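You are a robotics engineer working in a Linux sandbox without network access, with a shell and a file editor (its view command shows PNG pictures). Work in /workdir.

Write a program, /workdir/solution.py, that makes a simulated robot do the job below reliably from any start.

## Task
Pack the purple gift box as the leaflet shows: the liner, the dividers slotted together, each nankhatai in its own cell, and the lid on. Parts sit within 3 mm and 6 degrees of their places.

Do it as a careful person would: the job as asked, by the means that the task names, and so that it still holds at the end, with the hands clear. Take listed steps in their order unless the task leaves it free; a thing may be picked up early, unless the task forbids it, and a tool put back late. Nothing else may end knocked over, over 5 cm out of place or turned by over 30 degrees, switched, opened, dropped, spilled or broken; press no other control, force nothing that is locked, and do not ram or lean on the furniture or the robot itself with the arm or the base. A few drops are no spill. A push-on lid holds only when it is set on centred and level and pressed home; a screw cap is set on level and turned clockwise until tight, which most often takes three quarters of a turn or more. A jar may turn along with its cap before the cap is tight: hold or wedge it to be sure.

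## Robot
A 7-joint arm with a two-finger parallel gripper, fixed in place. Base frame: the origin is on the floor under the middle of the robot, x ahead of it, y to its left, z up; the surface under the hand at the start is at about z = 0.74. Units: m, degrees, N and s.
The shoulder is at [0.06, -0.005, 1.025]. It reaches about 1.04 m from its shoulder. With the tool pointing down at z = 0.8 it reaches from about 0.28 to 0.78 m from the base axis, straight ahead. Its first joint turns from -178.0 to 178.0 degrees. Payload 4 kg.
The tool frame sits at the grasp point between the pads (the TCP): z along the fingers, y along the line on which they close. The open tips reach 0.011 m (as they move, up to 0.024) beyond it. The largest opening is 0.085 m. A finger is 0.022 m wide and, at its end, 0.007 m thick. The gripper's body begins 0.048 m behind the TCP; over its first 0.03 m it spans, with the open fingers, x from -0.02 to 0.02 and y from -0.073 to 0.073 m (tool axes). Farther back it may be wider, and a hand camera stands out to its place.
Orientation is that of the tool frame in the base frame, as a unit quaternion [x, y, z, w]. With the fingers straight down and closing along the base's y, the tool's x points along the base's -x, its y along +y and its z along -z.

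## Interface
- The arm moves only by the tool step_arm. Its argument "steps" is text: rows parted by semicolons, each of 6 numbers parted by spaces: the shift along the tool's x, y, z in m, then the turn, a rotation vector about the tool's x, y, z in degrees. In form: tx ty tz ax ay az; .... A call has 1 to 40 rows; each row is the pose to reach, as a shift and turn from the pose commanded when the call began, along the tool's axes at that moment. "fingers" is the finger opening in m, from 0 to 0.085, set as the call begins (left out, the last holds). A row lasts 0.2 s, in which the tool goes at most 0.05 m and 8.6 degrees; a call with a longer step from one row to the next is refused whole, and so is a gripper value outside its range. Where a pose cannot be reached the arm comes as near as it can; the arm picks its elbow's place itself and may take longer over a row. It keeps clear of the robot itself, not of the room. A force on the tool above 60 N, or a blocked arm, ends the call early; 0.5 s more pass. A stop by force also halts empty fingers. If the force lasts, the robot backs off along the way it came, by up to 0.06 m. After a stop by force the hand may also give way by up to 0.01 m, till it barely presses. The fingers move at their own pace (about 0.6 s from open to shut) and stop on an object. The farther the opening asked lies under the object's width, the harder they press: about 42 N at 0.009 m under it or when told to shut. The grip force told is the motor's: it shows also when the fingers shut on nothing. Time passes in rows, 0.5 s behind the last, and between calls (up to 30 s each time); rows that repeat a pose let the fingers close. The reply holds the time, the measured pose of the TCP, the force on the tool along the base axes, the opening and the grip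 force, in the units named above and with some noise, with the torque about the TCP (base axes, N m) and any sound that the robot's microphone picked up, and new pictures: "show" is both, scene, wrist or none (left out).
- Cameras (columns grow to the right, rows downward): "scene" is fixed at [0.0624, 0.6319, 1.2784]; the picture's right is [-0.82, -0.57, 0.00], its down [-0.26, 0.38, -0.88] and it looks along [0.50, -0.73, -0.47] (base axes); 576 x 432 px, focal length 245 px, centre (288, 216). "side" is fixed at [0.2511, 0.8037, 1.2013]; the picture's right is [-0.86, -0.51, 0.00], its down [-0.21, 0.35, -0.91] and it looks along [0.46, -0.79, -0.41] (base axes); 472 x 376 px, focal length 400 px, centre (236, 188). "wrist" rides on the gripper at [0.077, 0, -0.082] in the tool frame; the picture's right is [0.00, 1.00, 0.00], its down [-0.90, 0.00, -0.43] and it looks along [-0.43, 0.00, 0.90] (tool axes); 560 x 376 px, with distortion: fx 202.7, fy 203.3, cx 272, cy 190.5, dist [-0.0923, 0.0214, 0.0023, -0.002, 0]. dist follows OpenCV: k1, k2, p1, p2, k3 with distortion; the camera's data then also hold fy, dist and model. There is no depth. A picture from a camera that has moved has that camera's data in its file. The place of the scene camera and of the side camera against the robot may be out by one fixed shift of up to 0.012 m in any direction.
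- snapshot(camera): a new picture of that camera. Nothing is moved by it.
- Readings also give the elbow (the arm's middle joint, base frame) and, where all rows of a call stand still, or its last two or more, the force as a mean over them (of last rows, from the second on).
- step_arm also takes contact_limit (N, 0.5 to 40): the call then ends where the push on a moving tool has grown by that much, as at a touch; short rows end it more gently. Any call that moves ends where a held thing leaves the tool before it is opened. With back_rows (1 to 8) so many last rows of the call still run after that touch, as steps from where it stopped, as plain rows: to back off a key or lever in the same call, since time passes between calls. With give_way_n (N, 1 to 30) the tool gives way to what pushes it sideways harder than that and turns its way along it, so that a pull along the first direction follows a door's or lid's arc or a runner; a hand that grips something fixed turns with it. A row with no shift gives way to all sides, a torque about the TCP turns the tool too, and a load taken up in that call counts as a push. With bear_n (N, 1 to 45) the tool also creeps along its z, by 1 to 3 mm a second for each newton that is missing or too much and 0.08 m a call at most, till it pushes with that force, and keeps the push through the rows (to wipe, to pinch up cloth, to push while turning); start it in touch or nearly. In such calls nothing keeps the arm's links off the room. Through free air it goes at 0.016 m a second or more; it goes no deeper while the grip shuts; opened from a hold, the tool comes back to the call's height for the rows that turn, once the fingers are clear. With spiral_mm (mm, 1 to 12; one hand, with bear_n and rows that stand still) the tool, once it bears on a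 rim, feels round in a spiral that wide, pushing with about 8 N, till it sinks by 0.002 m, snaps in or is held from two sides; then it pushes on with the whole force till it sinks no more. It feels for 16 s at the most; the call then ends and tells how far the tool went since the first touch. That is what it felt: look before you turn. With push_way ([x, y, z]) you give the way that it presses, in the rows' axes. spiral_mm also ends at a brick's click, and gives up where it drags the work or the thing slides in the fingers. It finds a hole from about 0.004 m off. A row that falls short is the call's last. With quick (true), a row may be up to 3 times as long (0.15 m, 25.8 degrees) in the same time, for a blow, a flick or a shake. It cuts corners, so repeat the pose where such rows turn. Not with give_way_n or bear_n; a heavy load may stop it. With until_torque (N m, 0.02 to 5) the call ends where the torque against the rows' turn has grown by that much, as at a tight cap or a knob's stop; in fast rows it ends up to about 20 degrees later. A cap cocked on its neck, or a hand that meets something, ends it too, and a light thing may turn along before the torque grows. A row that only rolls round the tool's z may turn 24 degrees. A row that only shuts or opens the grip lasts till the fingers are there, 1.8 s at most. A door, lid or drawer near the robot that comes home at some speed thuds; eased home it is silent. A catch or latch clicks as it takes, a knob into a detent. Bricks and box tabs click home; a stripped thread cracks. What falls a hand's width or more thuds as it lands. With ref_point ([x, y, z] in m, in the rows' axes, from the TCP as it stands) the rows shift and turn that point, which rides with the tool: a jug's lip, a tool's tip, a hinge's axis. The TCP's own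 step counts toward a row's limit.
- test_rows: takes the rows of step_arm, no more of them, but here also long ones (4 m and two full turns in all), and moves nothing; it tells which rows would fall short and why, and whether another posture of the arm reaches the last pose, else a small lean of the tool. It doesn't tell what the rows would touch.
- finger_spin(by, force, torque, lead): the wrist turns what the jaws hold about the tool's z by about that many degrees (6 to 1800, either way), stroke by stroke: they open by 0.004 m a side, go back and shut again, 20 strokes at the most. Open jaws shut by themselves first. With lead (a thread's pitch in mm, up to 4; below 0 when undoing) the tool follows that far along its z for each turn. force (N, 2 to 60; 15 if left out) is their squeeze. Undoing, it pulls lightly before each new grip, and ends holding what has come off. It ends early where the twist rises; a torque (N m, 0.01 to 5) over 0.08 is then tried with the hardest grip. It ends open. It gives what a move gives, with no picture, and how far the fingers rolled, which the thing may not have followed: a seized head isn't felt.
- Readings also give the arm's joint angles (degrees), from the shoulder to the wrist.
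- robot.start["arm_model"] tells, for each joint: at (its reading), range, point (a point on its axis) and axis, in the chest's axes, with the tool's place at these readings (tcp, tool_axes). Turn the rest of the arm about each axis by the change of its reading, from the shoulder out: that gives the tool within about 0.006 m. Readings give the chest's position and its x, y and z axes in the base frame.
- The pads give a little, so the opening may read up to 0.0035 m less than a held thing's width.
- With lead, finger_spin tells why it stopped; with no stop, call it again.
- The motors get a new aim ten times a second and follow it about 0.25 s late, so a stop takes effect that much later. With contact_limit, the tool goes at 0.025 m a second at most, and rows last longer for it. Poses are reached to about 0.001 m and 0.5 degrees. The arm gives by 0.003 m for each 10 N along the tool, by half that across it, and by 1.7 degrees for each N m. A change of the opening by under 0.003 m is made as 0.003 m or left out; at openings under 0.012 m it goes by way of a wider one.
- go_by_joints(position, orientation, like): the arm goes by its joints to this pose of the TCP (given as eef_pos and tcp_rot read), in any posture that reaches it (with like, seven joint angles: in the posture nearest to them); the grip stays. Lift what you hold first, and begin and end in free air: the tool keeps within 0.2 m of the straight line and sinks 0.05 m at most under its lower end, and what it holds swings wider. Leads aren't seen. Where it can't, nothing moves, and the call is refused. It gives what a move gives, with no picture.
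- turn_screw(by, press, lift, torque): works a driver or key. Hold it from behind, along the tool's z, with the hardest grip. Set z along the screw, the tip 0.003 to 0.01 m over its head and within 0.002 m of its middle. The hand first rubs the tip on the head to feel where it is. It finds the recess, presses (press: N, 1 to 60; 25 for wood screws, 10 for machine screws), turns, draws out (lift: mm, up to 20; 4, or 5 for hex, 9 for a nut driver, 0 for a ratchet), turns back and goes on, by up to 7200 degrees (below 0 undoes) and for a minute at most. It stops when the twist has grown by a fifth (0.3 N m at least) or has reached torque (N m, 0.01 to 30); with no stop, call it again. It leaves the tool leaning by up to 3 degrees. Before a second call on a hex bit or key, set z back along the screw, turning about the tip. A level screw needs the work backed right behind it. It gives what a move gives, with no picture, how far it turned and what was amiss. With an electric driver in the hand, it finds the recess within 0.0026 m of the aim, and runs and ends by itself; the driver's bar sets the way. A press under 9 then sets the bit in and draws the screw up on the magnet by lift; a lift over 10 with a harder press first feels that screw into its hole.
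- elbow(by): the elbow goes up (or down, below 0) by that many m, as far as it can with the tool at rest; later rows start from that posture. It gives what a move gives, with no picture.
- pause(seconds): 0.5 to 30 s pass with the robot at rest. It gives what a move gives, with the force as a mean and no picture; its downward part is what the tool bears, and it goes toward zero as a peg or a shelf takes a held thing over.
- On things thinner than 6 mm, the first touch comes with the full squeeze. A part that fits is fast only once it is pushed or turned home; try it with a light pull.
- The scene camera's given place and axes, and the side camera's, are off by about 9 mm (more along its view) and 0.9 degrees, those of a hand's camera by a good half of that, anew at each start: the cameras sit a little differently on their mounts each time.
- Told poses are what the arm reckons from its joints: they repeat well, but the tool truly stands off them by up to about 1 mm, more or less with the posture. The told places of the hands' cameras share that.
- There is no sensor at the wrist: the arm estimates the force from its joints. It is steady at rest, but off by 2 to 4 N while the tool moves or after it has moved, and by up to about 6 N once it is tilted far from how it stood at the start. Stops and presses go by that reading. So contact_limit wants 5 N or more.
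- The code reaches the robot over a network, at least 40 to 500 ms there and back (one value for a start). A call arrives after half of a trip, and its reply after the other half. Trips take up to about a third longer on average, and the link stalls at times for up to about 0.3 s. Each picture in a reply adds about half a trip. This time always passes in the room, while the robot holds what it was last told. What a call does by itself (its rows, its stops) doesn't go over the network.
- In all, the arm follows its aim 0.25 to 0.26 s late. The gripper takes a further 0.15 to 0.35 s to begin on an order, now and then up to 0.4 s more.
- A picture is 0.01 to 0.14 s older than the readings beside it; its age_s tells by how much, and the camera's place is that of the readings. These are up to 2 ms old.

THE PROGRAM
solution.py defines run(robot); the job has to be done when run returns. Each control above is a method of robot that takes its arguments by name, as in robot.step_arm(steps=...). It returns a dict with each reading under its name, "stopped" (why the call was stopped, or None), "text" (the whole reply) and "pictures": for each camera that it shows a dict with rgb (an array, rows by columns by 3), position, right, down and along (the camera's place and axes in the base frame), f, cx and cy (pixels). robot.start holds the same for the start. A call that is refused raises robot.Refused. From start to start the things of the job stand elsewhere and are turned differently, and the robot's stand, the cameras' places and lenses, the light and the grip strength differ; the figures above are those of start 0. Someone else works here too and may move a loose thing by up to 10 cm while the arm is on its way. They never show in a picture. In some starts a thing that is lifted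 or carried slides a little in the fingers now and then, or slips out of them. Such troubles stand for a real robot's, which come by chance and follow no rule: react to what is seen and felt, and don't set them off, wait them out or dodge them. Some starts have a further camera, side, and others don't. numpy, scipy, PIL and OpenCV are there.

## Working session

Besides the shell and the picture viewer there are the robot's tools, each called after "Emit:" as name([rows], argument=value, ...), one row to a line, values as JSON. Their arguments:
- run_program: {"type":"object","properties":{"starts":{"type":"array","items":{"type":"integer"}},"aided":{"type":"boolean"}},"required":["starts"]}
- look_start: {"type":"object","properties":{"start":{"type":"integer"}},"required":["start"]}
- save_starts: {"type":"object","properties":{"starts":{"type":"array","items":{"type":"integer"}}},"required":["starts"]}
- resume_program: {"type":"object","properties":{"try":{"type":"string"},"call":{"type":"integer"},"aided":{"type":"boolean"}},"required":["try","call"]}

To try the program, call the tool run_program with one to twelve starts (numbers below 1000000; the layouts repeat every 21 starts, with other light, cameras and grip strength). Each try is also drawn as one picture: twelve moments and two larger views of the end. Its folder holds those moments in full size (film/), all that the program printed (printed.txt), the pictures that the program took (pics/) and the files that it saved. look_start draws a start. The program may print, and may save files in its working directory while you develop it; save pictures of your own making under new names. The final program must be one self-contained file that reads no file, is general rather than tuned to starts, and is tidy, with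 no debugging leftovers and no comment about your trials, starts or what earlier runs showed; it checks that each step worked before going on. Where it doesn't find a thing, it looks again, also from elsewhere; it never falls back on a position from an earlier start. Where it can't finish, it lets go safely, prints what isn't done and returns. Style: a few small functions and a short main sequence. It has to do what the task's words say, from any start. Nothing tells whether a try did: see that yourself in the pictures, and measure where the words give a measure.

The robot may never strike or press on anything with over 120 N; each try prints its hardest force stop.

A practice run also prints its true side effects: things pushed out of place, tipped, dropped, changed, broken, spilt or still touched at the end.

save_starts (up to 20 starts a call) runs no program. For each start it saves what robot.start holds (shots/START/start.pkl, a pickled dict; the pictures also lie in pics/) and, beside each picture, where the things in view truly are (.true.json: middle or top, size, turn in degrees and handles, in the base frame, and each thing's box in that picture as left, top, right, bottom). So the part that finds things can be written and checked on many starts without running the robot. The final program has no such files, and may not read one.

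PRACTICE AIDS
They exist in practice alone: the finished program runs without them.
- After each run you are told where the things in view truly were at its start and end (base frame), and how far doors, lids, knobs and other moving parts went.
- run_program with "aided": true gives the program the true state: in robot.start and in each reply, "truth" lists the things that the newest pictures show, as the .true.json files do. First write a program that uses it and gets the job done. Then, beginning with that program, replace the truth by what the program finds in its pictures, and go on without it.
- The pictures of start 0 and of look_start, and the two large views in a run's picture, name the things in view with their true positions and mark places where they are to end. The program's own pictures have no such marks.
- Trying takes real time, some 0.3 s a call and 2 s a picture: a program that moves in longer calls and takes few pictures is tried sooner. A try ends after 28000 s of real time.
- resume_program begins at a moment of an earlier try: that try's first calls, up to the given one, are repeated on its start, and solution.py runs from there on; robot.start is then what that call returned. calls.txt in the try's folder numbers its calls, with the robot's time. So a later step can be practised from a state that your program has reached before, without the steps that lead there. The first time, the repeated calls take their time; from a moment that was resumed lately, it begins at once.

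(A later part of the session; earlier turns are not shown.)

View /workdir/v/a.png

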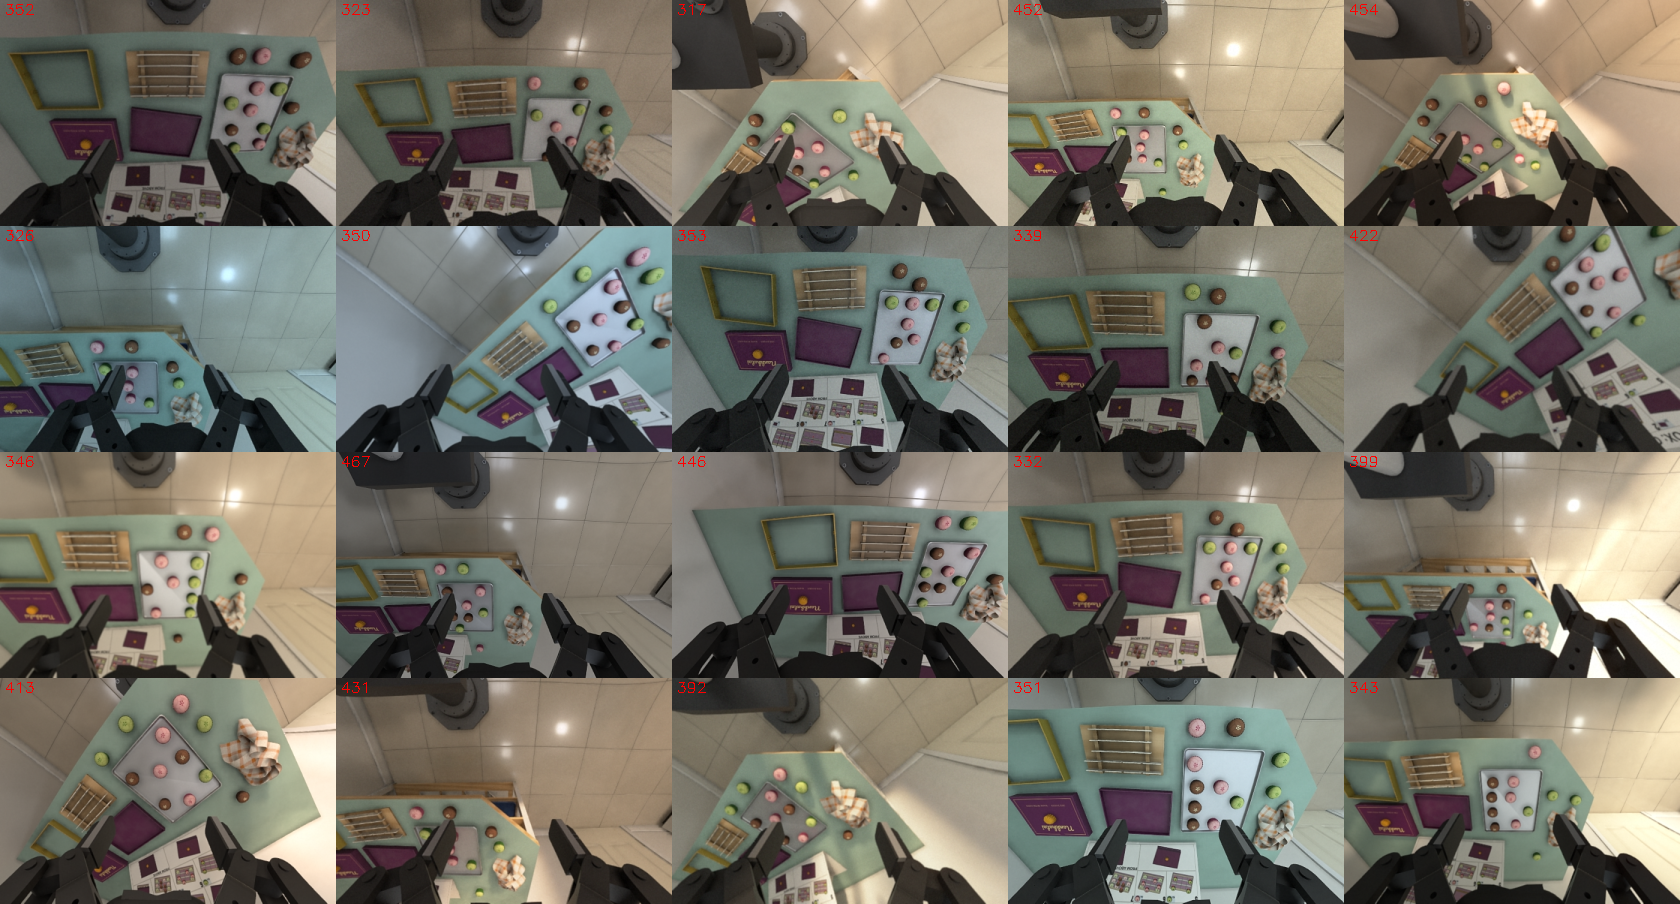

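Emit:
run_program(starts=[191,192,196,352,317,454,326,353,422,346,399,392])

```text
start 191: the program ran to its end; ended at 750 s after 358 calls; force stops 0; side effects: none; picture: runs/052_start191/film.png
truly, at the start (base frame, m): gift box middle [0.634, 0.21, 0.748], turned -47.0 degrees; gold liner middle [0.724, -0.12, 0.752], turned -41.0 degrees; long divider middle [0.517, 0.126, 0.755], turned -46.0 degrees; long divider middle [0.498, 0.108, 0.755], turned -46.0 degrees; short divider middle [0.479, 0.09, 0.755], turned -46.0 degrees; short divider middle [0.461, 0.072, 0.755], turned -46.0 degrees; short divider middle [0.442, 0.053, 0.755], turned -46.0 degrees; pistachio nankhatai middle [0.243, 0.466, 0.754], turned -84.0 degrees; pistachio nankhatai middle [0.499, 0.525, 0.754], turned -54.0 degrees; pistachio nankhatai middle [0.28, 0.311, 0.758], turned 81.0 degrees; pistachio nankhatai middle [0.546, 0.369, 0.758], turned -10.0 degrees; rose nankhatai middle [0.335, 0.279, 0.758], turned -45.0 degrees; rose nankhatai middle [0.383, 0.327, 0.758], turned -45.0 degrees; rose nankhatai middle [0.473, 0.415, 0.758], turned -170.0 degrees; rose nankhatai middle [0.356, 0.397, 0.758], turned 3.0 degrees; cocoa nankhatai middle [0.26, 0.21, 0.754], turned -155.0 degrees
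truly, at the end (base frame, m): gift box middle [0.633, 0.209, 0.748], turned -48.0 degrees; gold liner middle [0.633, 0.209, 0.756], turned -48.0 degrees; long divider middle [0.652, 0.226, 0.753], turned -48.0 degrees; long divider middle [0.613, 0.192, 0.753], turned -48.0 degrees; short divider middle [0.633, 0.209, 0.753], turned 42.0 degrees; short divider middle [0.667, 0.17, 0.753], turned 42.0 degrees; short divider middle [0.598, 0.248, 0.753], turned 42.0 degrees; pistachio nankhatai middle [0.542, 0.232, 0.758], turned -123.0 degrees; pistachio nankhatai middle [0.62, 0.302, 0.758], turned -73.0 degrees; pistachio nankhatai middle [0.647, 0.116, 0.758], turned 78.0 degrees; pistachio nankhatai middle [0.723, 0.186, 0.758], turned -36.0 degrees; rose nankhatai middle [0.577, 0.194, 0.758], turned -47.0 degrees; rose nankhatai middle [0.685, 0.151, 0.758], turned -122.0 degrees; rose nankhatai middle [0.689, 0.225, 0.758], turned -171.0 degrees; rose nankhatai middle [0.58, 0.267, 0.758], turned -84.0 degrees; cocoa nankhatai middle [0.611, 0.155, 0.758], turned 80.0 degrees

start 192: the program ran to its end; ended at 718 s after 361 calls; force stops 0; side effects: none; picture: runs/052_start192/film.png
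truly, at the start (base frame, m): gift box middle [0.745, -0.102, 0.748], turned -89.0 degrees; gold liner middle [0.579, -0.353, 0.752], turned -86.0 degrees; long divider middle [0.603, -0.113, 0.755], turned -92.0 degrees; long divider middle [0.577, -0.112, 0.755], turned -92.0 degrees; short divider middle [0.551, -0.112, 0.755], turned -92.0 degrees; short divider middle [0.525, -0.111, 0.755], turned -92.0 degrees; short divider middle [0.499, -0.11, 0.755], turned -92.0 degrees; pistachio nankhatai middle [0.492, 0.069, 0.754], turned -171.0 degrees; pistachio nankhatai middle [0.672, 0.222, 0.758], turned -177.0 degrees; pistachio nankhatai middle [0.58, 0.339, 0.754], turned -95.0 degrees; pistachio nankhatai middle [0.976, 0.25, 0.754], turned -68.0 degrees; rose nankhatai middle [0.674, 0.379, 0.754], turned -37.0 degrees; rose nankhatai middle [0.652, 0.16, 0.758], turned -90.0 degrees; rose nankhatai middle [0.72, 0.099, 0.758], turned -74.0 degrees; rose nankhatai middle [0.788, 0.16, 0.758], turned -90.0 degrees; cocoa nankhatai middle [0.501, 0.136, 0.754], turned 177.0 degrees
truly, at the end (base frame, m): gift box middle [0.745, -0.103, 0.748], turned -89.0 degrees; gold liner middle [0.745, -0.102, 0.756], turned -89.0 degrees; long divider middle [0.771, -0.102, 0.753], turned -89.0 degrees; long divider middle [0.719, -0.103, 0.753], turned -89.0 degrees; short divider middle [0.745, -0.103, 0.753], turned 1.0 degrees; short divider middle [0.746, -0.154, 0.753], turned 1.0 degrees; short divider middle [0.744, -0.05, 0.753], turned 2.0 degrees; pistachio nankhatai middle [0.696, -0.181, 0.758], turned 178.0 degrees; pistachio nankhatai middle [0.798, -0.178, 0.758], turned 121.0 degrees; pistachio nankhatai middle [0.692, -0.025, 0.758], turned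 -126.0 degrees; pistachio nankhatai middle [0.797, -0.023, 0.758], turned -36.0 degrees; rose nankhatai middle [0.744, -0.024, 0.758], turned -69.0 degrees; rose nankhatai middle [0.693, -0.078, 0.758], turned -117.0 degrees; rose nankhatai middle [0.747, -0.18, 0.758], turned -95.0 degrees; rose nankhatai middle [0.799, -0.126, 0.758], turned -114.0 degrees; cocoa nankhatai middle [0.693, -0.129, 0.758], turned 161.0 degrees

start 196: the program ran to its end; ended at 671 s after 359 calls; force stops 0; side effects: none; picture: runs/052_start196/film.png
truly, at the start (base frame, m): gift box middle [0.632, -0.064, 0.748], turned -92.0 degrees; gold liner middle [0.483, -0.337, 0.752], turned -94.0 degrees; long divider middle [0.509, -0.068, 0.755], turned -87.0 degrees; long divider middle [0.483, -0.07, 0.755], turned -87.0 degrees; short divider middle [0.457, -0.071, 0.755], turned -87.0 degrees; short divider middle [0.431, -0.072, 0.755], turned -87.0 degrees; short divider middle [0.405, -0.074, 0.755], turned -87.0 degrees; pistachio nankhatai middle [0.545, 0.369, 0.754], turned -90.0 degrees; pistachio nankhatai middle [0.614, 0.28, 0.758], turned -179.0 degrees; pistachio nankhatai middle [0.892, 0.351, 0.754], turned -147.0 degrees; pistachio nankhatai middle [0.564, 0.466, 0.754], turned -132.0 degrees; rose nankhatai middle [0.389, 0.285, 0.754], turned -50.0 degrees; rose nankhatai middle [0.552, 0.21, 0.758], turned -90.0 degrees; rose nankhatai middle [0.49, 0.219, 0.758], turned 177.0 degrees; rose nankhatai middle [0.679, 0.234, 0.758], turned 28.0 degrees; cocoa nankhatai middle [0.494, 0.147, 0.758], turned -96.0 degrees
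truly, at the end (base frame, m): gift box middle [0.633, -0.064, 0.748], turned -93.0 degrees; gold liner middle [0.633, -0.064, 0.756], turned -93.0 degrees; long divider middle [0.659, -0.066, 0.753], turned -93.0 degrees; long divider middle [0.607, -0.063, 0.753], turned -93.0 degrees; short divider middle [0.633, -0.064, 0.753], turned -3.0 degrees; short divider middle [0.63, -0.116, 0.753], turned -3.0 degrees; short divider middle [0.636, -0.012, 0.753], turned -3.0 degrees; pistachio nankhatai middle [0.577, -0.14, 0.758], turned -142.0 degrees; pistachio nankhatai middle [0.585, 0.016, 0.758], turned 150.0 degrees; pistachio nankhatai middle [0.691, 0.012, 0.758], turned -126.0 degrees; pistachio nankhatai middle [0.681, -0.145, 0.758], turned 169.0 degrees; rose nankhatai middle [0.684, -0.093, 0.758], turned -94.0 degrees; rose nankhatai middle [0.63, -0.142, 0.758], turned -132.0 degrees; rose nankhatai middle [0.582, -0.036, 0.758], turned 144.0 degrees; rose nankhatai middle [0.637, 0.014, 0.758], turned 82.0 degrees; cocoa nankhatai middle [0.58, -0.087, 0.758], turned -120.0 degrees

start 352: the program ran to its end; ended at 678 s after 358 calls; force stops 0; side effects: none; picture: runs/052_start352/film.png
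truly, at the start (base frame, m): gift box middle [0.695, -0.11, 0.748], turned -98.0 degrees; gold liner middle [0.515, -0.401, 0.752], turned -90.0 degrees; long divider middle [0.556, -0.098, 0.755], turned -90.0 degrees; long divider middle [0.53, -0.098, 0.755], turned -90.0 degrees; short divider middle [0.504, -0.098, 0.755], turned -90.0 degrees; short divider middle [0.478, -0.098, 0.755], turned -90.0 degrees; short divider middle [0.452, -0.098, 0.755], turned -90.0 degrees; pistachio nankhatai middle [0.534, 0.23, 0.758], turned -90.0 degrees; pistachio nankhatai middle [0.58, 0.091, 0.758], turned 153.0 degrees; pistachio nankhatai middle [0.67, 0.23, 0.758], turned -90.0 degrees; pistachio nankhatai middle [0.75, 0.145, 0.758], turned -43.0 degrees; rose nankhatai middle [0.534, 0.16, 0.758], turned -90.0 degrees; rose nankhatai middle [0.602, 0.16, 0.758], turned -90.0 degrees; rose nankhatai middle [0.735, 0.237, 0.758], turned 127.0 degrees; rose nankhatai middle [0.448, 0.151, 0.754], turned -21.0 degrees; cocoa nankhatai middle [0.674, 0.115, 0.758], turned -81.0 degrees
truly, at the end (base frame, m): gift box middle [0.695, -0.11, 0.748], turned -98.0 degrees; gold liner middle [0.696, -0.111, 0.756], turned -98.0 degrees; long divider middle [0.722, -0.115, 0.753], turned -99.0 degrees; long divider middle [0.67, -0.107, 0.753], turned -99.0 degrees; short divider middle [0.696, -0.111, 0.753], turned -9.0 degrees; short divider middle [0.688, -0.163, 0.753], turned -8.0 degrees; short divider middle [0.704, -0.06, 0.753], turned -9.0 degrees; pistachio nankhatai middle [0.656, -0.027, 0.758], turned -126.0 degrees; pistachio nankhatai middle [0.633, -0.18, 0.758], turned 122.0 degrees; pistachio nankhatai middle [0.736, -0.196, 0.758], turned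 -119.0 degrees; pistachio nankhatai middle [0.758, -0.042, 0.758], turned -66.0 degrees; rose nankhatai middle [0.685, -0.189, 0.758], turned -132.0 degrees; rose nankhatai middle [0.708, -0.034, 0.758], turned -114.0 degrees; rose nankhatai middle [0.744, -0.145, 0.758], turned 97.0 degrees; rose nankhatai middle [0.649, -0.077, 0.758], turned -63.0 degrees; cocoa nankhatai middle [0.751, -0.093, 0.758], turned -101.0 degrees

start 317: the program ran to its end; ended at 634 s after 354 calls; force stops 0; side effects: none; picture: runs/052_start317/film.png
truly, at the start (base frame, m): gift box middle [0.634, 0.21, 0.748], turned -47.0 degrees; gold liner middle [0.724, -0.12, 0.752], turned -41.0 degrees; long divider middle [0.517, 0.126, 0.755], turned -46.0 degrees; long divider middle [0.498, 0.108, 0.755], turned -46.0 degrees; short divider middle [0.479, 0.09, 0.755], turned -46.0 degrees; short divider middle [0.461, 0.072, 0.755], turned -46.0 degrees; short divider middle [0.442, 0.053, 0.755], turned -46.0 degrees; pistachio nankhatai middle [0.243, 0.466, 0.754], turned -84.0 degrees; pistachio nankhatai middle [0.499, 0.525, 0.754], turned -54.0 degrees; pistachio nankhatai middle [0.28, 0.311, 0.758], turned 81.0 degrees; pistachio nankhatai middle [0.546, 0.369, 0.758], turned -10.0 degrees; rose nankhatai middle [0.335, 0.279, 0.758], turned -45.0 degrees; rose nankhatai middle [0.383, 0.327, 0.758], turned -45.0 degrees; rose nankhatai middle [0.473, 0.415, 0.758], turned -170.0 degrees; rose nankhatai middle [0.356, 0.397, 0.758], turned 3.0 degrees; cocoa nankhatai middle [0.26, 0.21, 0.754], turned -155.0 degrees
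truly, at the end (base frame, m): gift box middle [0.634, 0.21, 0.748], turned -48.0 degrees; gold liner middle [0.635, 0.21, 0.756], turned -48.0 degrees; long divider middle [0.654, 0.228, 0.753], turned -48.0 degrees; long divider middle [0.615, 0.193, 0.753], turned -48.0 degrees; short divider middle [0.635, 0.211, 0.753], turned 42.0 degrees; short divider middle [0.67, 0.172, 0.753], turned 42.0 degrees; short divider middle [0.599, 0.248, 0.753], turned 42.0 degrees; pistachio nankhatai middle [0.543, 0.233, 0.758], turned -125.0 degrees; pistachio nankhatai middle [0.621, 0.303, 0.758], turned -75.0 degrees; pistachio nankhatai middle [0.65, 0.118, 0.758], turned 78.0 degrees; pistachio nankhatai middle [0.726, 0.188, 0.758], turned -36.0 degrees; rose nankhatai middle [0.58, 0.195, 0.758], turned -50.0 degrees; rose nankhatai middle [0.687, 0.153, 0.758], turned -139.0 degrees; rose nankhatai middle [0.691, 0.226, 0.758], turned -171.0 degrees; rose nankhatai middle [0.583, 0.269, 0.758], turned -25.0 degrees; cocoa nankhatai middle [0.614, 0.156, 0.758], turned 88.0 degrees

start 454: the program ran to its end; ended at 717 s after 367 calls; force stops 0; side effects: none; picture: runs/052_start454/film.png
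truly, at the start (base frame, m): gift box middle [0.686, 0.068, 0.748], turned -50.0 degrees; gold liner middle [0.762, -0.251, 0.752], turned -36.0 degrees; long divider middle [0.604, -0.03, 0.755], turned -45.0 degrees; long divider middle [0.585, -0.048, 0.755], turned -45.0 degrees; short divider middle [0.567, -0.066, 0.755], turned -45.0 degrees; short divider middle [0.549, -0.085, 0.755], turned -45.0 degrees; short divider middle [0.53, -0.103, 0.755], turned -45.0 degrees; pistachio nankhatai middle [0.6, 0.25, 0.758], turned -126.0 degrees; pistachio nankhatai middle [0.598, 0.473, 0.754], turned -22.0 degrees; pistachio nankhatai middle [0.554, 0.178, 0.758], turned 31.0 degrees; pistachio nankhatai middle [0.47, 0.31, 0.758], turned -150.0 degrees; rose nankhatai middle [0.259, 0.338, 0.754], turned -156.0 degrees; rose nankhatai middle [0.454, 0.185, 0.758], turned -45.0 degrees; rose nankhatai middle [0.502, 0.233, 0.758], turned -45.0 degrees; rose nankhatai middle [0.558, 0.401, 0.754], turned 151.0 degrees; cocoa nankhatai middle [0.301, 0.262, 0.754], turned 35.0 degrees
truly, at the end (base frame, m): gift box middle [0.686, 0.067, 0.748], turned -50.0 degrees; gold liner middle [0.686, 0.067, 0.756], turned -50.0 degrees; long divider middle [0.707, 0.084, 0.753], turned -50.0 degrees; long divider middle [0.666, 0.05, 0.753], turned -50.0 degrees; short divider middle [0.686, 0.067, 0.753], turned 40.0 degrees; short divider middle [0.719, 0.027, 0.753], turned 40.0 degrees; short divider middle [0.653, 0.107, 0.753], turned 40.0 degrees; pistachio nankhatai middle [0.675, 0.16, 0.758], turned -147.0 degrees; pistachio nankhatai middle [0.777, 0.04, 0.758], turned -53.0 degrees; pistachio nankhatai middle [0.597, 0.094, 0.758], turned 21.0 degrees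; pistachio nankhatai middle [0.696, -0.026, 0.758], turned 166.0 degrees; rose nankhatai middle [0.629, 0.053, 0.758], turned -174.0 degrees; rose nankhatai middle [0.736, 0.008, 0.758], turned -121.0 degrees; rose nankhatai middle [0.636, 0.128, 0.758], turned -124.0 degrees; rose nankhatai middle [0.742, 0.081, 0.758], turned 151.0 degrees; cocoa nankhatai middle [0.71, 0.12, 0.758], turned 29.0 degrees

start 326: the program ran to its end; ended at 137 s after 42 calls; force stops 0; side effects: none; picture: runs/052_start326/film.png
truly, at the start (base frame, m): gift box middle [0.744, -0.145, 0.748], turned -90.0 degrees; gold liner middle [0.573, -0.434, 0.752], turned -92.0 degrees; long divider middle [0.605, -0.158, 0.755], turned -82.0 degrees; long divider middle [0.579, -0.161, 0.755], turned -82.0 degrees; short divider middle [0.553, -0.165, 0.755], turned -82.0 degrees; short divider middle [0.527, -0.169, 0.755], turned -82.0 degrees; short divider middle [0.502, -0.172, 0.755], turned -82.0 degrees; pistachio nankhatai middle [0.643, 0.295, 0.754], turned -71.0 degrees; pistachio nankhatai middle [0.575, 0.042, 0.758], turned -175.0 degrees; pistachio nankhatai middle [0.981, 0.194, 0.754], turned 159.0 degrees; pistachio nankhatai middle [0.745, 0.182, 0.758], turned 93.0 degrees; rose nankhatai middle [0.492, 0.033, 0.754], turned -100.0 degrees; rose nankhatai middle [0.652, 0.11, 0.758], turned -90.0 degrees; rose nankhatai middle [0.72, 0.11, 0.758], turned -90.0 degrees; rose nankhatai middle [0.587, 0.134, 0.758], turned -79.0 degrees; cocoa nankhatai middle [0.49, 0.143, 0.754], turned 56.0 degrees
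truly, at the end (base frame, m): gift box middle [0.744, -0.145, 0.748], turned -90.0 degrees; gold liner middle [0.752, -0.169, 0.767], turned -90.0 degrees; long divider middle [0.605, -0.158, 0.755], turned -82.0 degrees; long divider middle [0.579, -0.161, 0.755], turned -82.0 degrees; short divider middle [0.553, -0.165, 0.755], turned -82.0 degrees; short divider middle [0.527, -0.169, 0.755], turned -82.0 degrees; short divider middle [0.502, -0.172, 0.755], turned -82.0 degrees; pistachio nankhatai middle [0.643, 0.295, 0.754], turned -71.0 degrees; pistachio nankhatai middle [0.575, 0.042, 0.758], turned -175.0 degrees; pistachio nankhatai middle [0.981, 0.194, 0.754], turned 159.0 degrees; pistachio nankhatai middle [0.745, 0.182, 0.758], turned 93.0 degrees; rose nankhatai middle [0.492, 0.033, 0.754], turned -100.0 degrees; rose nankhatai middle [0.652, 0.11, 0.758], turned -90.0 degrees; rose nankhatai middle [0.72, 0.11, 0.758], turned -90.0 degrees; rose nankhatai middle [0.587, 0.134, 0.758], turned -79.0 degrees; cocoa nankhatai middle [0.49, 0.143, 0.754], turned 56.0 degrees

start 353: the program ran to its end; ended at 758 s after 374 calls; force stops 0; side effects: none; picture: runs/052_start353/film.png
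truly, at the start (base frame, m): gift box middle [0.638, 0.032, 0.748], turned -101.0 degrees; gold liner middle [0.471, -0.233, 0.752], turned -98.0 degrees; long divider middle [0.502, 0.052, 0.755], turned -87.0 degrees; long divider middle [0.476, 0.05, 0.755], turned -87.0 degrees; short divider middle [0.45, 0.049, 0.755], turned -87.0 degrees; short divider middle [0.424, 0.047, 0.755], turned -87.0 degrees; short divider middle [0.398, 0.045, 0.755], turned -87.0 degrees; pistachio nankhatai middle [0.484, 0.38, 0.758], turned -90.0 degrees; pistachio nankhatai middle [0.56, 0.535, 0.754], turned -81.0 degrees; pistachio nankhatai middle [0.484, 0.491, 0.754], turned 120.0 degrees; pistachio nankhatai middle [0.483, 0.24, 0.758], turned -174.0 degrees; rose nankhatai middle [0.484, 0.31, 0.758], turned -90.0 degrees; rose nankhatai middle [0.552, 0.31, 0.758], turned -90.0 degrees; rose nankhatai middle [0.609, 0.351, 0.758], turned -4.0 degrees; rose nankhatai middle [0.691, 0.251, 0.758], turned -179.0 degrees; cocoa nankhatai middle [0.393, 0.251, 0.754], turned -115.0 degrees
truly, at the end (base frame, m): gift box middle [0.638, 0.032, 0.748], turned -101.0 degrees; gold liner middle [0.638, 0.032, 0.756], turned -101.0 degrees; long divider middle [0.663, 0.028, 0.753], turned -101.0 degrees; long divider middle [0.612, 0.037, 0.753], turned -101.0 degrees; short divider middle [0.638, 0.033, 0.753], turned 169.0 degrees; short divider middle [0.628, -0.019, 0.753], turned 169.0 degrees; short divider middle [0.648, 0.084, 0.753], turned -11.0 degrees; pistachio nankhatai middle [0.601, 0.119, 0.758], turned -112.0 degrees; pistachio nankhatai middle [0.703, 0.099, 0.758], turned -93.0 degrees; pistachio nankhatai middle [0.675, -0.054, 0.758], turned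 61.0 degrees; pistachio nankhatai middle [0.572, -0.035, 0.758], turned 144.0 degrees; rose nankhatai middle [0.591, 0.067, 0.758], turned -131.0 degrees; rose nankhatai middle [0.624, -0.044, 0.758], turned -136.0 degrees; rose nankhatai middle [0.653, 0.109, 0.758], turned 34.0 degrees; rose nankhatai middle [0.685, -0.003, 0.758], turned 149.0 degrees; cocoa nankhatai middle [0.581, 0.017, 0.758], turned -162.0 degrees

start 422: the program ran to its end; ended at 811 s after 430 calls; force stops 0; side effects: none; picture: runs/052_start422/film.png
truly, at the start (base frame, m): gift box middle [0.634, 0.21, 0.748], turned -47.0 degrees; gold liner middle [0.724, -0.12, 0.752], turned -41.0 degrees; long divider middle [0.517, 0.126, 0.755], turned -46.0 degrees; long divider middle [0.498, 0.108, 0.755], turned -46.0 degrees; short divider middle [0.479, 0.09, 0.755], turned -46.0 degrees; short divider middle [0.461, 0.072, 0.755], turned -46.0 degrees; short divider middle [0.442, 0.053, 0.755], turned -46.0 degrees; pistachio nankhatai middle [0.243, 0.466, 0.754], turned -84.0 degrees; pistachio nankhatai middle [0.499, 0.525, 0.754], turned -54.0 degrees; pistachio nankhatai middle [0.28, 0.311, 0.758], turned 81.0 degrees; pistachio nankhatai middle [0.546, 0.369, 0.758], turned -10.0 degrees; rose nankhatai middle [0.335, 0.279, 0.758], turned -45.0 degrees; rose nankhatai middle [0.383, 0.327, 0.758], turned -45.0 degrees; rose nankhatai middle [0.473, 0.415, 0.758], turned -170.0 degrees; rose nankhatai middle [0.356, 0.397, 0.758], turned 3.0 degrees; cocoa nankhatai middle [0.26, 0.21, 0.754], turned -155.0 degrees
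truly, at the end (base frame, m): gift box middle [0.634, 0.21, 0.748], turned -48.0 degrees; gold liner middle [0.634, 0.21, 0.756], turned -48.0 degrees; long divider middle [0.654, 0.228, 0.753], turned -48.0 degrees; long divider middle [0.615, 0.193, 0.753], turned -48.0 degrees; short divider middle [0.634, 0.211, 0.753], turned 42.0 degrees; short divider middle [0.669, 0.172, 0.753], turned 42.0 degrees; short divider middle [0.6, 0.249, 0.753], turned 42.0 degrees; pistachio nankhatai middle [0.543, 0.234, 0.758], turned -124.0 degrees; pistachio nankhatai middle [0.619, 0.304, 0.758], turned 28.0 degrees; pistachio nankhatai middle [0.649, 0.119, 0.758], turned 78.0 degrees; pistachio nankhatai middle [0.726, 0.189, 0.758], turned -37.0 degrees; rose nankhatai middle [0.578, 0.195, 0.758], turned -49.0 degrees; rose nankhatai middle [0.686, 0.153, 0.758], turned -138.0 degrees; rose nankhatai middle [0.689, 0.226, 0.758], turned -171.0 degrees; rose nankhatai middle [0.582, 0.268, 0.758], turned -24.0 degrees; cocoa nankhatai middle [0.613, 0.156, 0.758], turned -159.0 degrees

start 346: the program ran to its end; ended at 632 s after 351 calls; force stops 0; side effects: none; picture: runs/052_start346/film.png
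truly, at the start (base frame, m): gift box middle [0.706, -0.083, 0.748], turned -89.0 degrees; gold liner middle [0.52, -0.361, 0.752], turned -90.0 degrees; long divider middle [0.553, -0.081, 0.755], turned -91.0 degrees; long divider middle [0.527, -0.081, 0.755], turned -91.0 degrees; short divider middle [0.501, -0.08, 0.755], turned -91.0 degrees; short divider middle [0.475, -0.08, 0.755], turned -91.0 degrees; short divider middle [0.449, -0.079, 0.755], turned -91.0 degrees; pistachio nankhatai middle [0.534, 0.23, 0.758], turned -90.0 degrees; pistachio nankhatai middle [0.602, 0.23, 0.758], turned -90.0 degrees; pistachio nankhatai middle [0.67, 0.23, 0.758], turned -90.0 degrees; pistachio nankhatai middle [0.738, 0.23, 0.758], turned -90.0 degrees; rose nankhatai middle [0.528, 0.122, 0.758], turned -102.0 degrees; rose nankhatai middle [0.602, 0.16, 0.758], turned -90.0 degrees; rose nankhatai middle [0.447, 0.265, 0.754], turned -133.0 degrees; rose nankhatai middle [0.737, 0.101, 0.758], turned -42.0 degrees; cocoa nankhatai middle [0.595, 0.395, 0.754], turned -98.0 degrees
truly, at the end (base frame, m): gift box middle [0.706, -0.083, 0.748], turned -89.0 degrees; gold liner middle [0.706, -0.083, 0.756], turned -89.0 degrees; long divider middle [0.732, -0.082, 0.753], turned -89.0 degrees; long divider middle [0.68, -0.084, 0.753], turned -89.0 degrees; short divider middle [0.706, -0.083, 0.753], turned 1.0 degrees; short divider middle [0.707, -0.135, 0.753], turned 2.0 degrees; short divider middle [0.705, -0.031, 0.753], turned 1.0 degrees; pistachio nankhatai middle [0.657, -0.162, 0.758], turned -131.0 degrees; pistachio nankhatai middle [0.651, -0.006, 0.758], turned -113.0 degrees; pistachio nankhatai middle [0.76, -0.159, 0.758], turned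 -154.0 degrees; pistachio nankhatai middle [0.757, -0.003, 0.758], turned -107.0 degrees; rose nankhatai middle [0.708, -0.161, 0.758], turned -133.0 degrees; rose nankhatai middle [0.705, -0.004, 0.758], turned -104.0 degrees; rose nankhatai middle [0.655, -0.058, 0.758], turned -169.0 degrees; rose nankhatai middle [0.759, -0.107, 0.758], turned -52.0 degrees; cocoa nankhatai middle [0.705, -0.056, 0.758], turned -178.0 degrees

start 399: the program ran to its end; ended at 714 s after 373 calls; force stops 0; side effects: none; picture: runs/052_start399/film.png
truly, at the start (base frame, m): gift box middle [0.728, -0.001, 0.748], turned -86.0 degrees; gold liner middle [0.55, -0.29, 0.752], turned -87.0 degrees; long divider middle [0.608, -0.007, 0.755], turned -90.0 degrees; long divider middle [0.582, -0.007, 0.755], turned -90.0 degrees; short divider middle [0.556, -0.007, 0.755], turned -90.0 degrees; short divider middle [0.53, -0.007, 0.755], turned -90.0 degrees; short divider middle [0.504, -0.006, 0.755], turned -90.0 degrees; pistachio nankhatai middle [0.98, 0.366, 0.754], turned 56.0 degrees; pistachio nankhatai middle [0.677, 0.327, 0.758], turned 120.0 degrees; pistachio nankhatai middle [0.761, 0.335, 0.758], turned -176.0 degrees; pistachio nankhatai middle [0.639, 0.432, 0.754], turned -171.0 degrees; rose nankhatai middle [0.584, 0.26, 0.758], turned -90.0 degrees; rose nankhatai middle [0.652, 0.26, 0.758], turned -90.0 degrees; rose nankhatai middle [0.728, 0.173, 0.758], turned -35.0 degrees; rose nankhatai middle [0.889, 0.313, 0.754], turned -59.0 degrees; cocoa nankhatai middle [0.58, 0.334, 0.758], turned 20.0 degrees
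truly, at the end (base frame, m): gift box middle [0.728, -0.001, 0.748], turned -86.0 degrees; gold liner middle [0.728, -0.002, 0.756], turned -86.0 degrees; long divider middle [0.754, 0.001, 0.753], turned 94.0 degrees; long divider middle [0.702, -0.003, 0.753], turned -86.0 degrees; short divider middle [0.728, -0.001, 0.753], turned 4.0 degrees; short divider middle [0.732, -0.053, 0.753], turned 5.0 degrees; short divider middle [0.724, 0.05, 0.753], turned 4.0 degrees; pistachio nankhatai middle [0.774, 0.08, 0.758], turned 83.0 degrees; pistachio nankhatai middle [0.681, -0.083, 0.758], turned 82.0 degrees; pistachio nankhatai middle [0.786, -0.076, 0.758], turned 117.0 degrees; pistachio nankhatai middle [0.671, 0.073, 0.758], turned 155.0 degrees; rose nankhatai middle [0.733, -0.08, 0.758], turned -129.0 degrees; rose nankhatai middle [0.722, 0.076, 0.758], turned -110.0 degrees; rose nankhatai middle [0.783, -0.024, 0.758], turned -47.0 degrees; rose nankhatai middle [0.675, 0.02, 0.758], turned -29.0 degrees; cocoa nankhatai middle [0.726, 0.024, 0.758], turned -53.0 degrees

start 392: the program ran to its end; ended at 893 s after 403 calls; force stops 0; side effects: none; picture: runs/052_start392/film.png
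truly, at the start (base frame, m): gift box middle [0.767, -0.005, 0.748], turned -47.0 degrees; gold liner middle [0.854, -0.344, 0.752], turned -47.0 degrees; long divider middle [0.694, -0.12, 0.755], turned -46.0 degrees; long divider middle [0.675, -0.139, 0.755], turned -46.0 degrees; short divider middle [0.656, -0.157, 0.755], turned -46.0 degrees; short divider middle [0.638, -0.175, 0.755], turned -46.0 degrees; short divider middle [0.619, -0.193, 0.755], turned -46.0 degrees; pistachio nankhatai middle [0.396, 0.231, 0.754], turned 119.0 degrees; pistachio nankhatai middle [0.489, -0.057, 0.754], turned 75.0 degrees; pistachio nankhatai middle [0.398, 0.025, 0.754], turned -158.0 degrees; pistachio nankhatai middle [0.537, 0.252, 0.758], turned -31.0 degrees; rose nankhatai middle [0.426, 0.122, 0.758], turned 75.0 degrees; rose nankhatai middle [0.525, 0.115, 0.758], turned -45.0 degrees; rose nankhatai middle [0.352, 0.167, 0.754], turned -74.0 degrees; rose nankhatai middle [0.621, 0.211, 0.758], turned -45.0 degrees; cocoa nankhatai middle [0.549, 0.03, 0.758], turned -122.0 degrees
truly, at the end (base frame, m): gift box middle [0.767, -0.005, 0.748], turned -47.0 degrees; gold liner middle [0.768, -0.005, 0.756], turned -47.0 degrees; long divider middle [0.787, 0.012, 0.753], turned -47.0 degrees; long divider middle [0.749, -0.023, 0.753], turned -47.0 degrees; short divider middle [0.767, -0.006, 0.753], turned 42.0 degrees; short divider middle [0.803, -0.044, 0.753], turned 43.0 degrees; short divider middle [0.733, 0.033, 0.753], turned 43.0 degrees; pistachio nankhatai middle [0.676, 0.017, 0.758], turned 79.0 degrees; pistachio nankhatai middle [0.859, -0.027, 0.758], turned 78.0 degrees; pistachio nankhatai middle [0.782, -0.097, 0.758],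 turned -167.0 degrees; pistachio nankhatai middle [0.753, 0.087, 0.758], turned -44.0 degrees; rose nankhatai middle [0.821, -0.062, 0.758], turned 39.0 degrees; rose nankhatai middle [0.715, 0.051, 0.758], turned -105.0 degrees; rose nankhatai middle [0.712, -0.021, 0.758], turned -60.0 degrees; rose nankhatai middle [0.825, 0.011, 0.758], turned -68.0 degrees; cocoa nankhatai middle [0.786, -0.024, 0.758], turned -126.0 degrees
```

```bash
cd /workdir && python3 dev/an.py 052 | cut -c1-260 | head -60; cut -c1-200 runs/052_start326/notes.txt | head -60
```

```text
##### 052_start191
[10] == liner
[17] held 0.80 [-0.6 0.504 -6.935] [ 0. -0. -0.115]
[25] == long divider
[37] STOP stopped in row 10: the force on the tool changed by as much as was asked [0.6, 0.4, 3.1] [ 0.649 0.31 11.056]
[38] STOP stopped in row 4: the force on the tool changed by as much as was asked [0.7, -0.4, 1.9] [ 0.649 0.41 11.056]
[38] TROUBLE long divider: it does not go in
[46] placed 0.11 [28.386 31.63 0.251]
[46] NOT DONE
##### 052_start192
[101] == pistachio nankhatai in row 1, column 1
[103] again 0.38428837 False
[103] TROUBLE pistachio nankhatai in row 1, column 1: it is no longer where it was
[108] landed 0.36207068 False
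[108] NOT DONE
[109] NOTE gone from [0.492 0.07 0.74 ]
[109] cake [0.492 0.07 0.74 ] [0.511 0.047 0.74 ] ((0.99999994), (0.96240234)) 0.8882939 [0.512 0.048 0.768]
[343] == lid
[359] true? 1.00 [ 0.239 -1.125 0.571] [-0.021 0.146 -0.226]
##### 052_start196
[341] == lid
[357] true? 1.00 [-0.07 -1.484 0.899] [-0.022 0.154 0.131]
##### 052_start317
[336] == lid
[352] true? 1.00 [ 0.096 -1.192 0.608] [-0.198 0.121 -0.004]
##### 052_start326
[10] == liner
[17] STOP stopped in row 13: the held thing left the tool [-0.2, 1.3, 0.6] [ 0.02 0.299 -0.6 ]
[17] TROUBLE liner: it slipped out of the fingers
[23] track liner 0.26 [-5.27 -5.485 0. ] 1.32 0.0
[28] track liner 0.08 [-12.821 -3.068 -0. ] 5.72 0.0
[34] track liner 0.06 [-14.217 -3.139 0. ] 5.73 0.0
[40] track liner 0.23 [-5.132 -1.611 -0. ] 1.32 0.0
[40] Stopped, as the liner is not to be seen. Not done: liner; long divider; long divider; short divider; short divider; short divider; pistachio nankhatai in row 1, column 1; pistachio nank
##### 052_start346
[334] == lid
[335] track lid 1.00 [ 0.269 -16.539 0. ] 0.07 0.0
##### 052_start352
[10] == liner
[17] held 0.98 [-0.591 0.308 -7.728] [ 0. 0. -0.163]
[323] == lid
[328] held 0.60 [-1.84 0.239 0. ] [-0. 0. 0.098]
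[330] STOP stopped in row 9: the held thing left the tool [1.4, 0.7, 0.4] [ 13.181 -72.451 29.9 ]
[330] TROUBLE lid: it slipped out of the fingers
[339] track lid 1.00 [-15.258 6.949 22.422] 4.13 8.7
[339] true? 0.09 [-4.317 -1.1 0.528] [-0.046 1.533 -0.054]
[339] NOT DONE
##### 052_start353
[353] == lid
[358] held 0.50 [0.062 0.038 0. ] [ 0. -0. 0.001]
[368] STOP stopped in row 10: the force on the tool changed by as much as was asked [-0.9, 0.3, 1.3] [0.713 0.419 2.615]
##### 052_start392
[43] == long divider
[49] STOP stopped in row 4: the held thing left the tool [-2.1, 0.8, -3.1] [ 0.432 -0.423 -0.03 ]
[49] TROUBLE long divider: it slipped out of the fingers
[53] placed 0.04 [2.422 2.175 1.966]
[53] NOT DONE
[65] STOP stopped in row 7: the held thing left the tool [-2.2, 1.6, 0.7] [18.035 -4.866 3.1 ]
[65] TROUBLE long divider: it slipped out of the fingers
[69] placed 0.07 [8.192 9.219 1.336]
[4]    find box 0.94
[4]    find liner 0.77
[4]    find lid 1.21
[4]    find rack 0.90
[10] cal 0.87 [ -1.25   -3.462 -11.975] [ 0.744 -0.145  0.74 ] 90.0882870413652
[10] leaflet 0.6851851851851852 [ 0.889 -0.14   0.74 ] -88.09853488163627 148.85156
[10]    bare 1.76 [ 0.568 -0.416  0.74 ] 89.99999999999999
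[10] == liner
[11]    track liner 1.00 [ 0.146  0.094 -0.   ] -0.02 0.0
[11]    grip 41.0 [((0.546), ([-56.,   0., -18.,   0.])), ((0.606), ([-86.,  -0., -18.,   0.]))]
[12]    take liner 1.00 [-0.126  0.526  0.   ] [ 0.573 -0.434  0.74 ] 87.68630430467348
[15]    gap 0.0028 39.3
[15]    held 0.91 [-0.138 -0.383  0.   ] [-0.     0.     0.039]
[17]    STOP stopped in row 13: the held thing left the tool; the commanded pose is now the measured one |  [-0.2, 1.3, 0.6] [ 0.02   0.299 -0.6  ]
[17] TROUBLE liner: it slipped out of the fingers
[21]    find liner 0.41
[21]    track liner 0.00 [ 0. -0.  0.] -0.00 0.0
[22]    find liner 0.51
[23]    find liner 0.46
[23]    track liner 0.26 [-5.27  -5.485  0.   ] 1.32 0.0
[27]    find liner 0.82
[28]    find liner 0.45
[28]    track liner 0.08 [-12.821  -3.068  -0.   ] 5.72 0.0
[33]    find liner 0.81
[34]    find liner 0.45
[34]    track liner 0.06 [-14.217  -3.139   0.   ] 5.73 0.0
[39]    find liner 0.75
[40]    find liner 0.46
[40]    track liner 0.23 [-5.132 -1.611 -0.   ] 1.32 0.0
[40] Stopped, as the liner is not to be seen. Not done: liner; long divider; long divider; short divider; short divider; short divider; pistachio nankhatai in row 1, column 1; pistachio nankhatai in r
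[42] END
```

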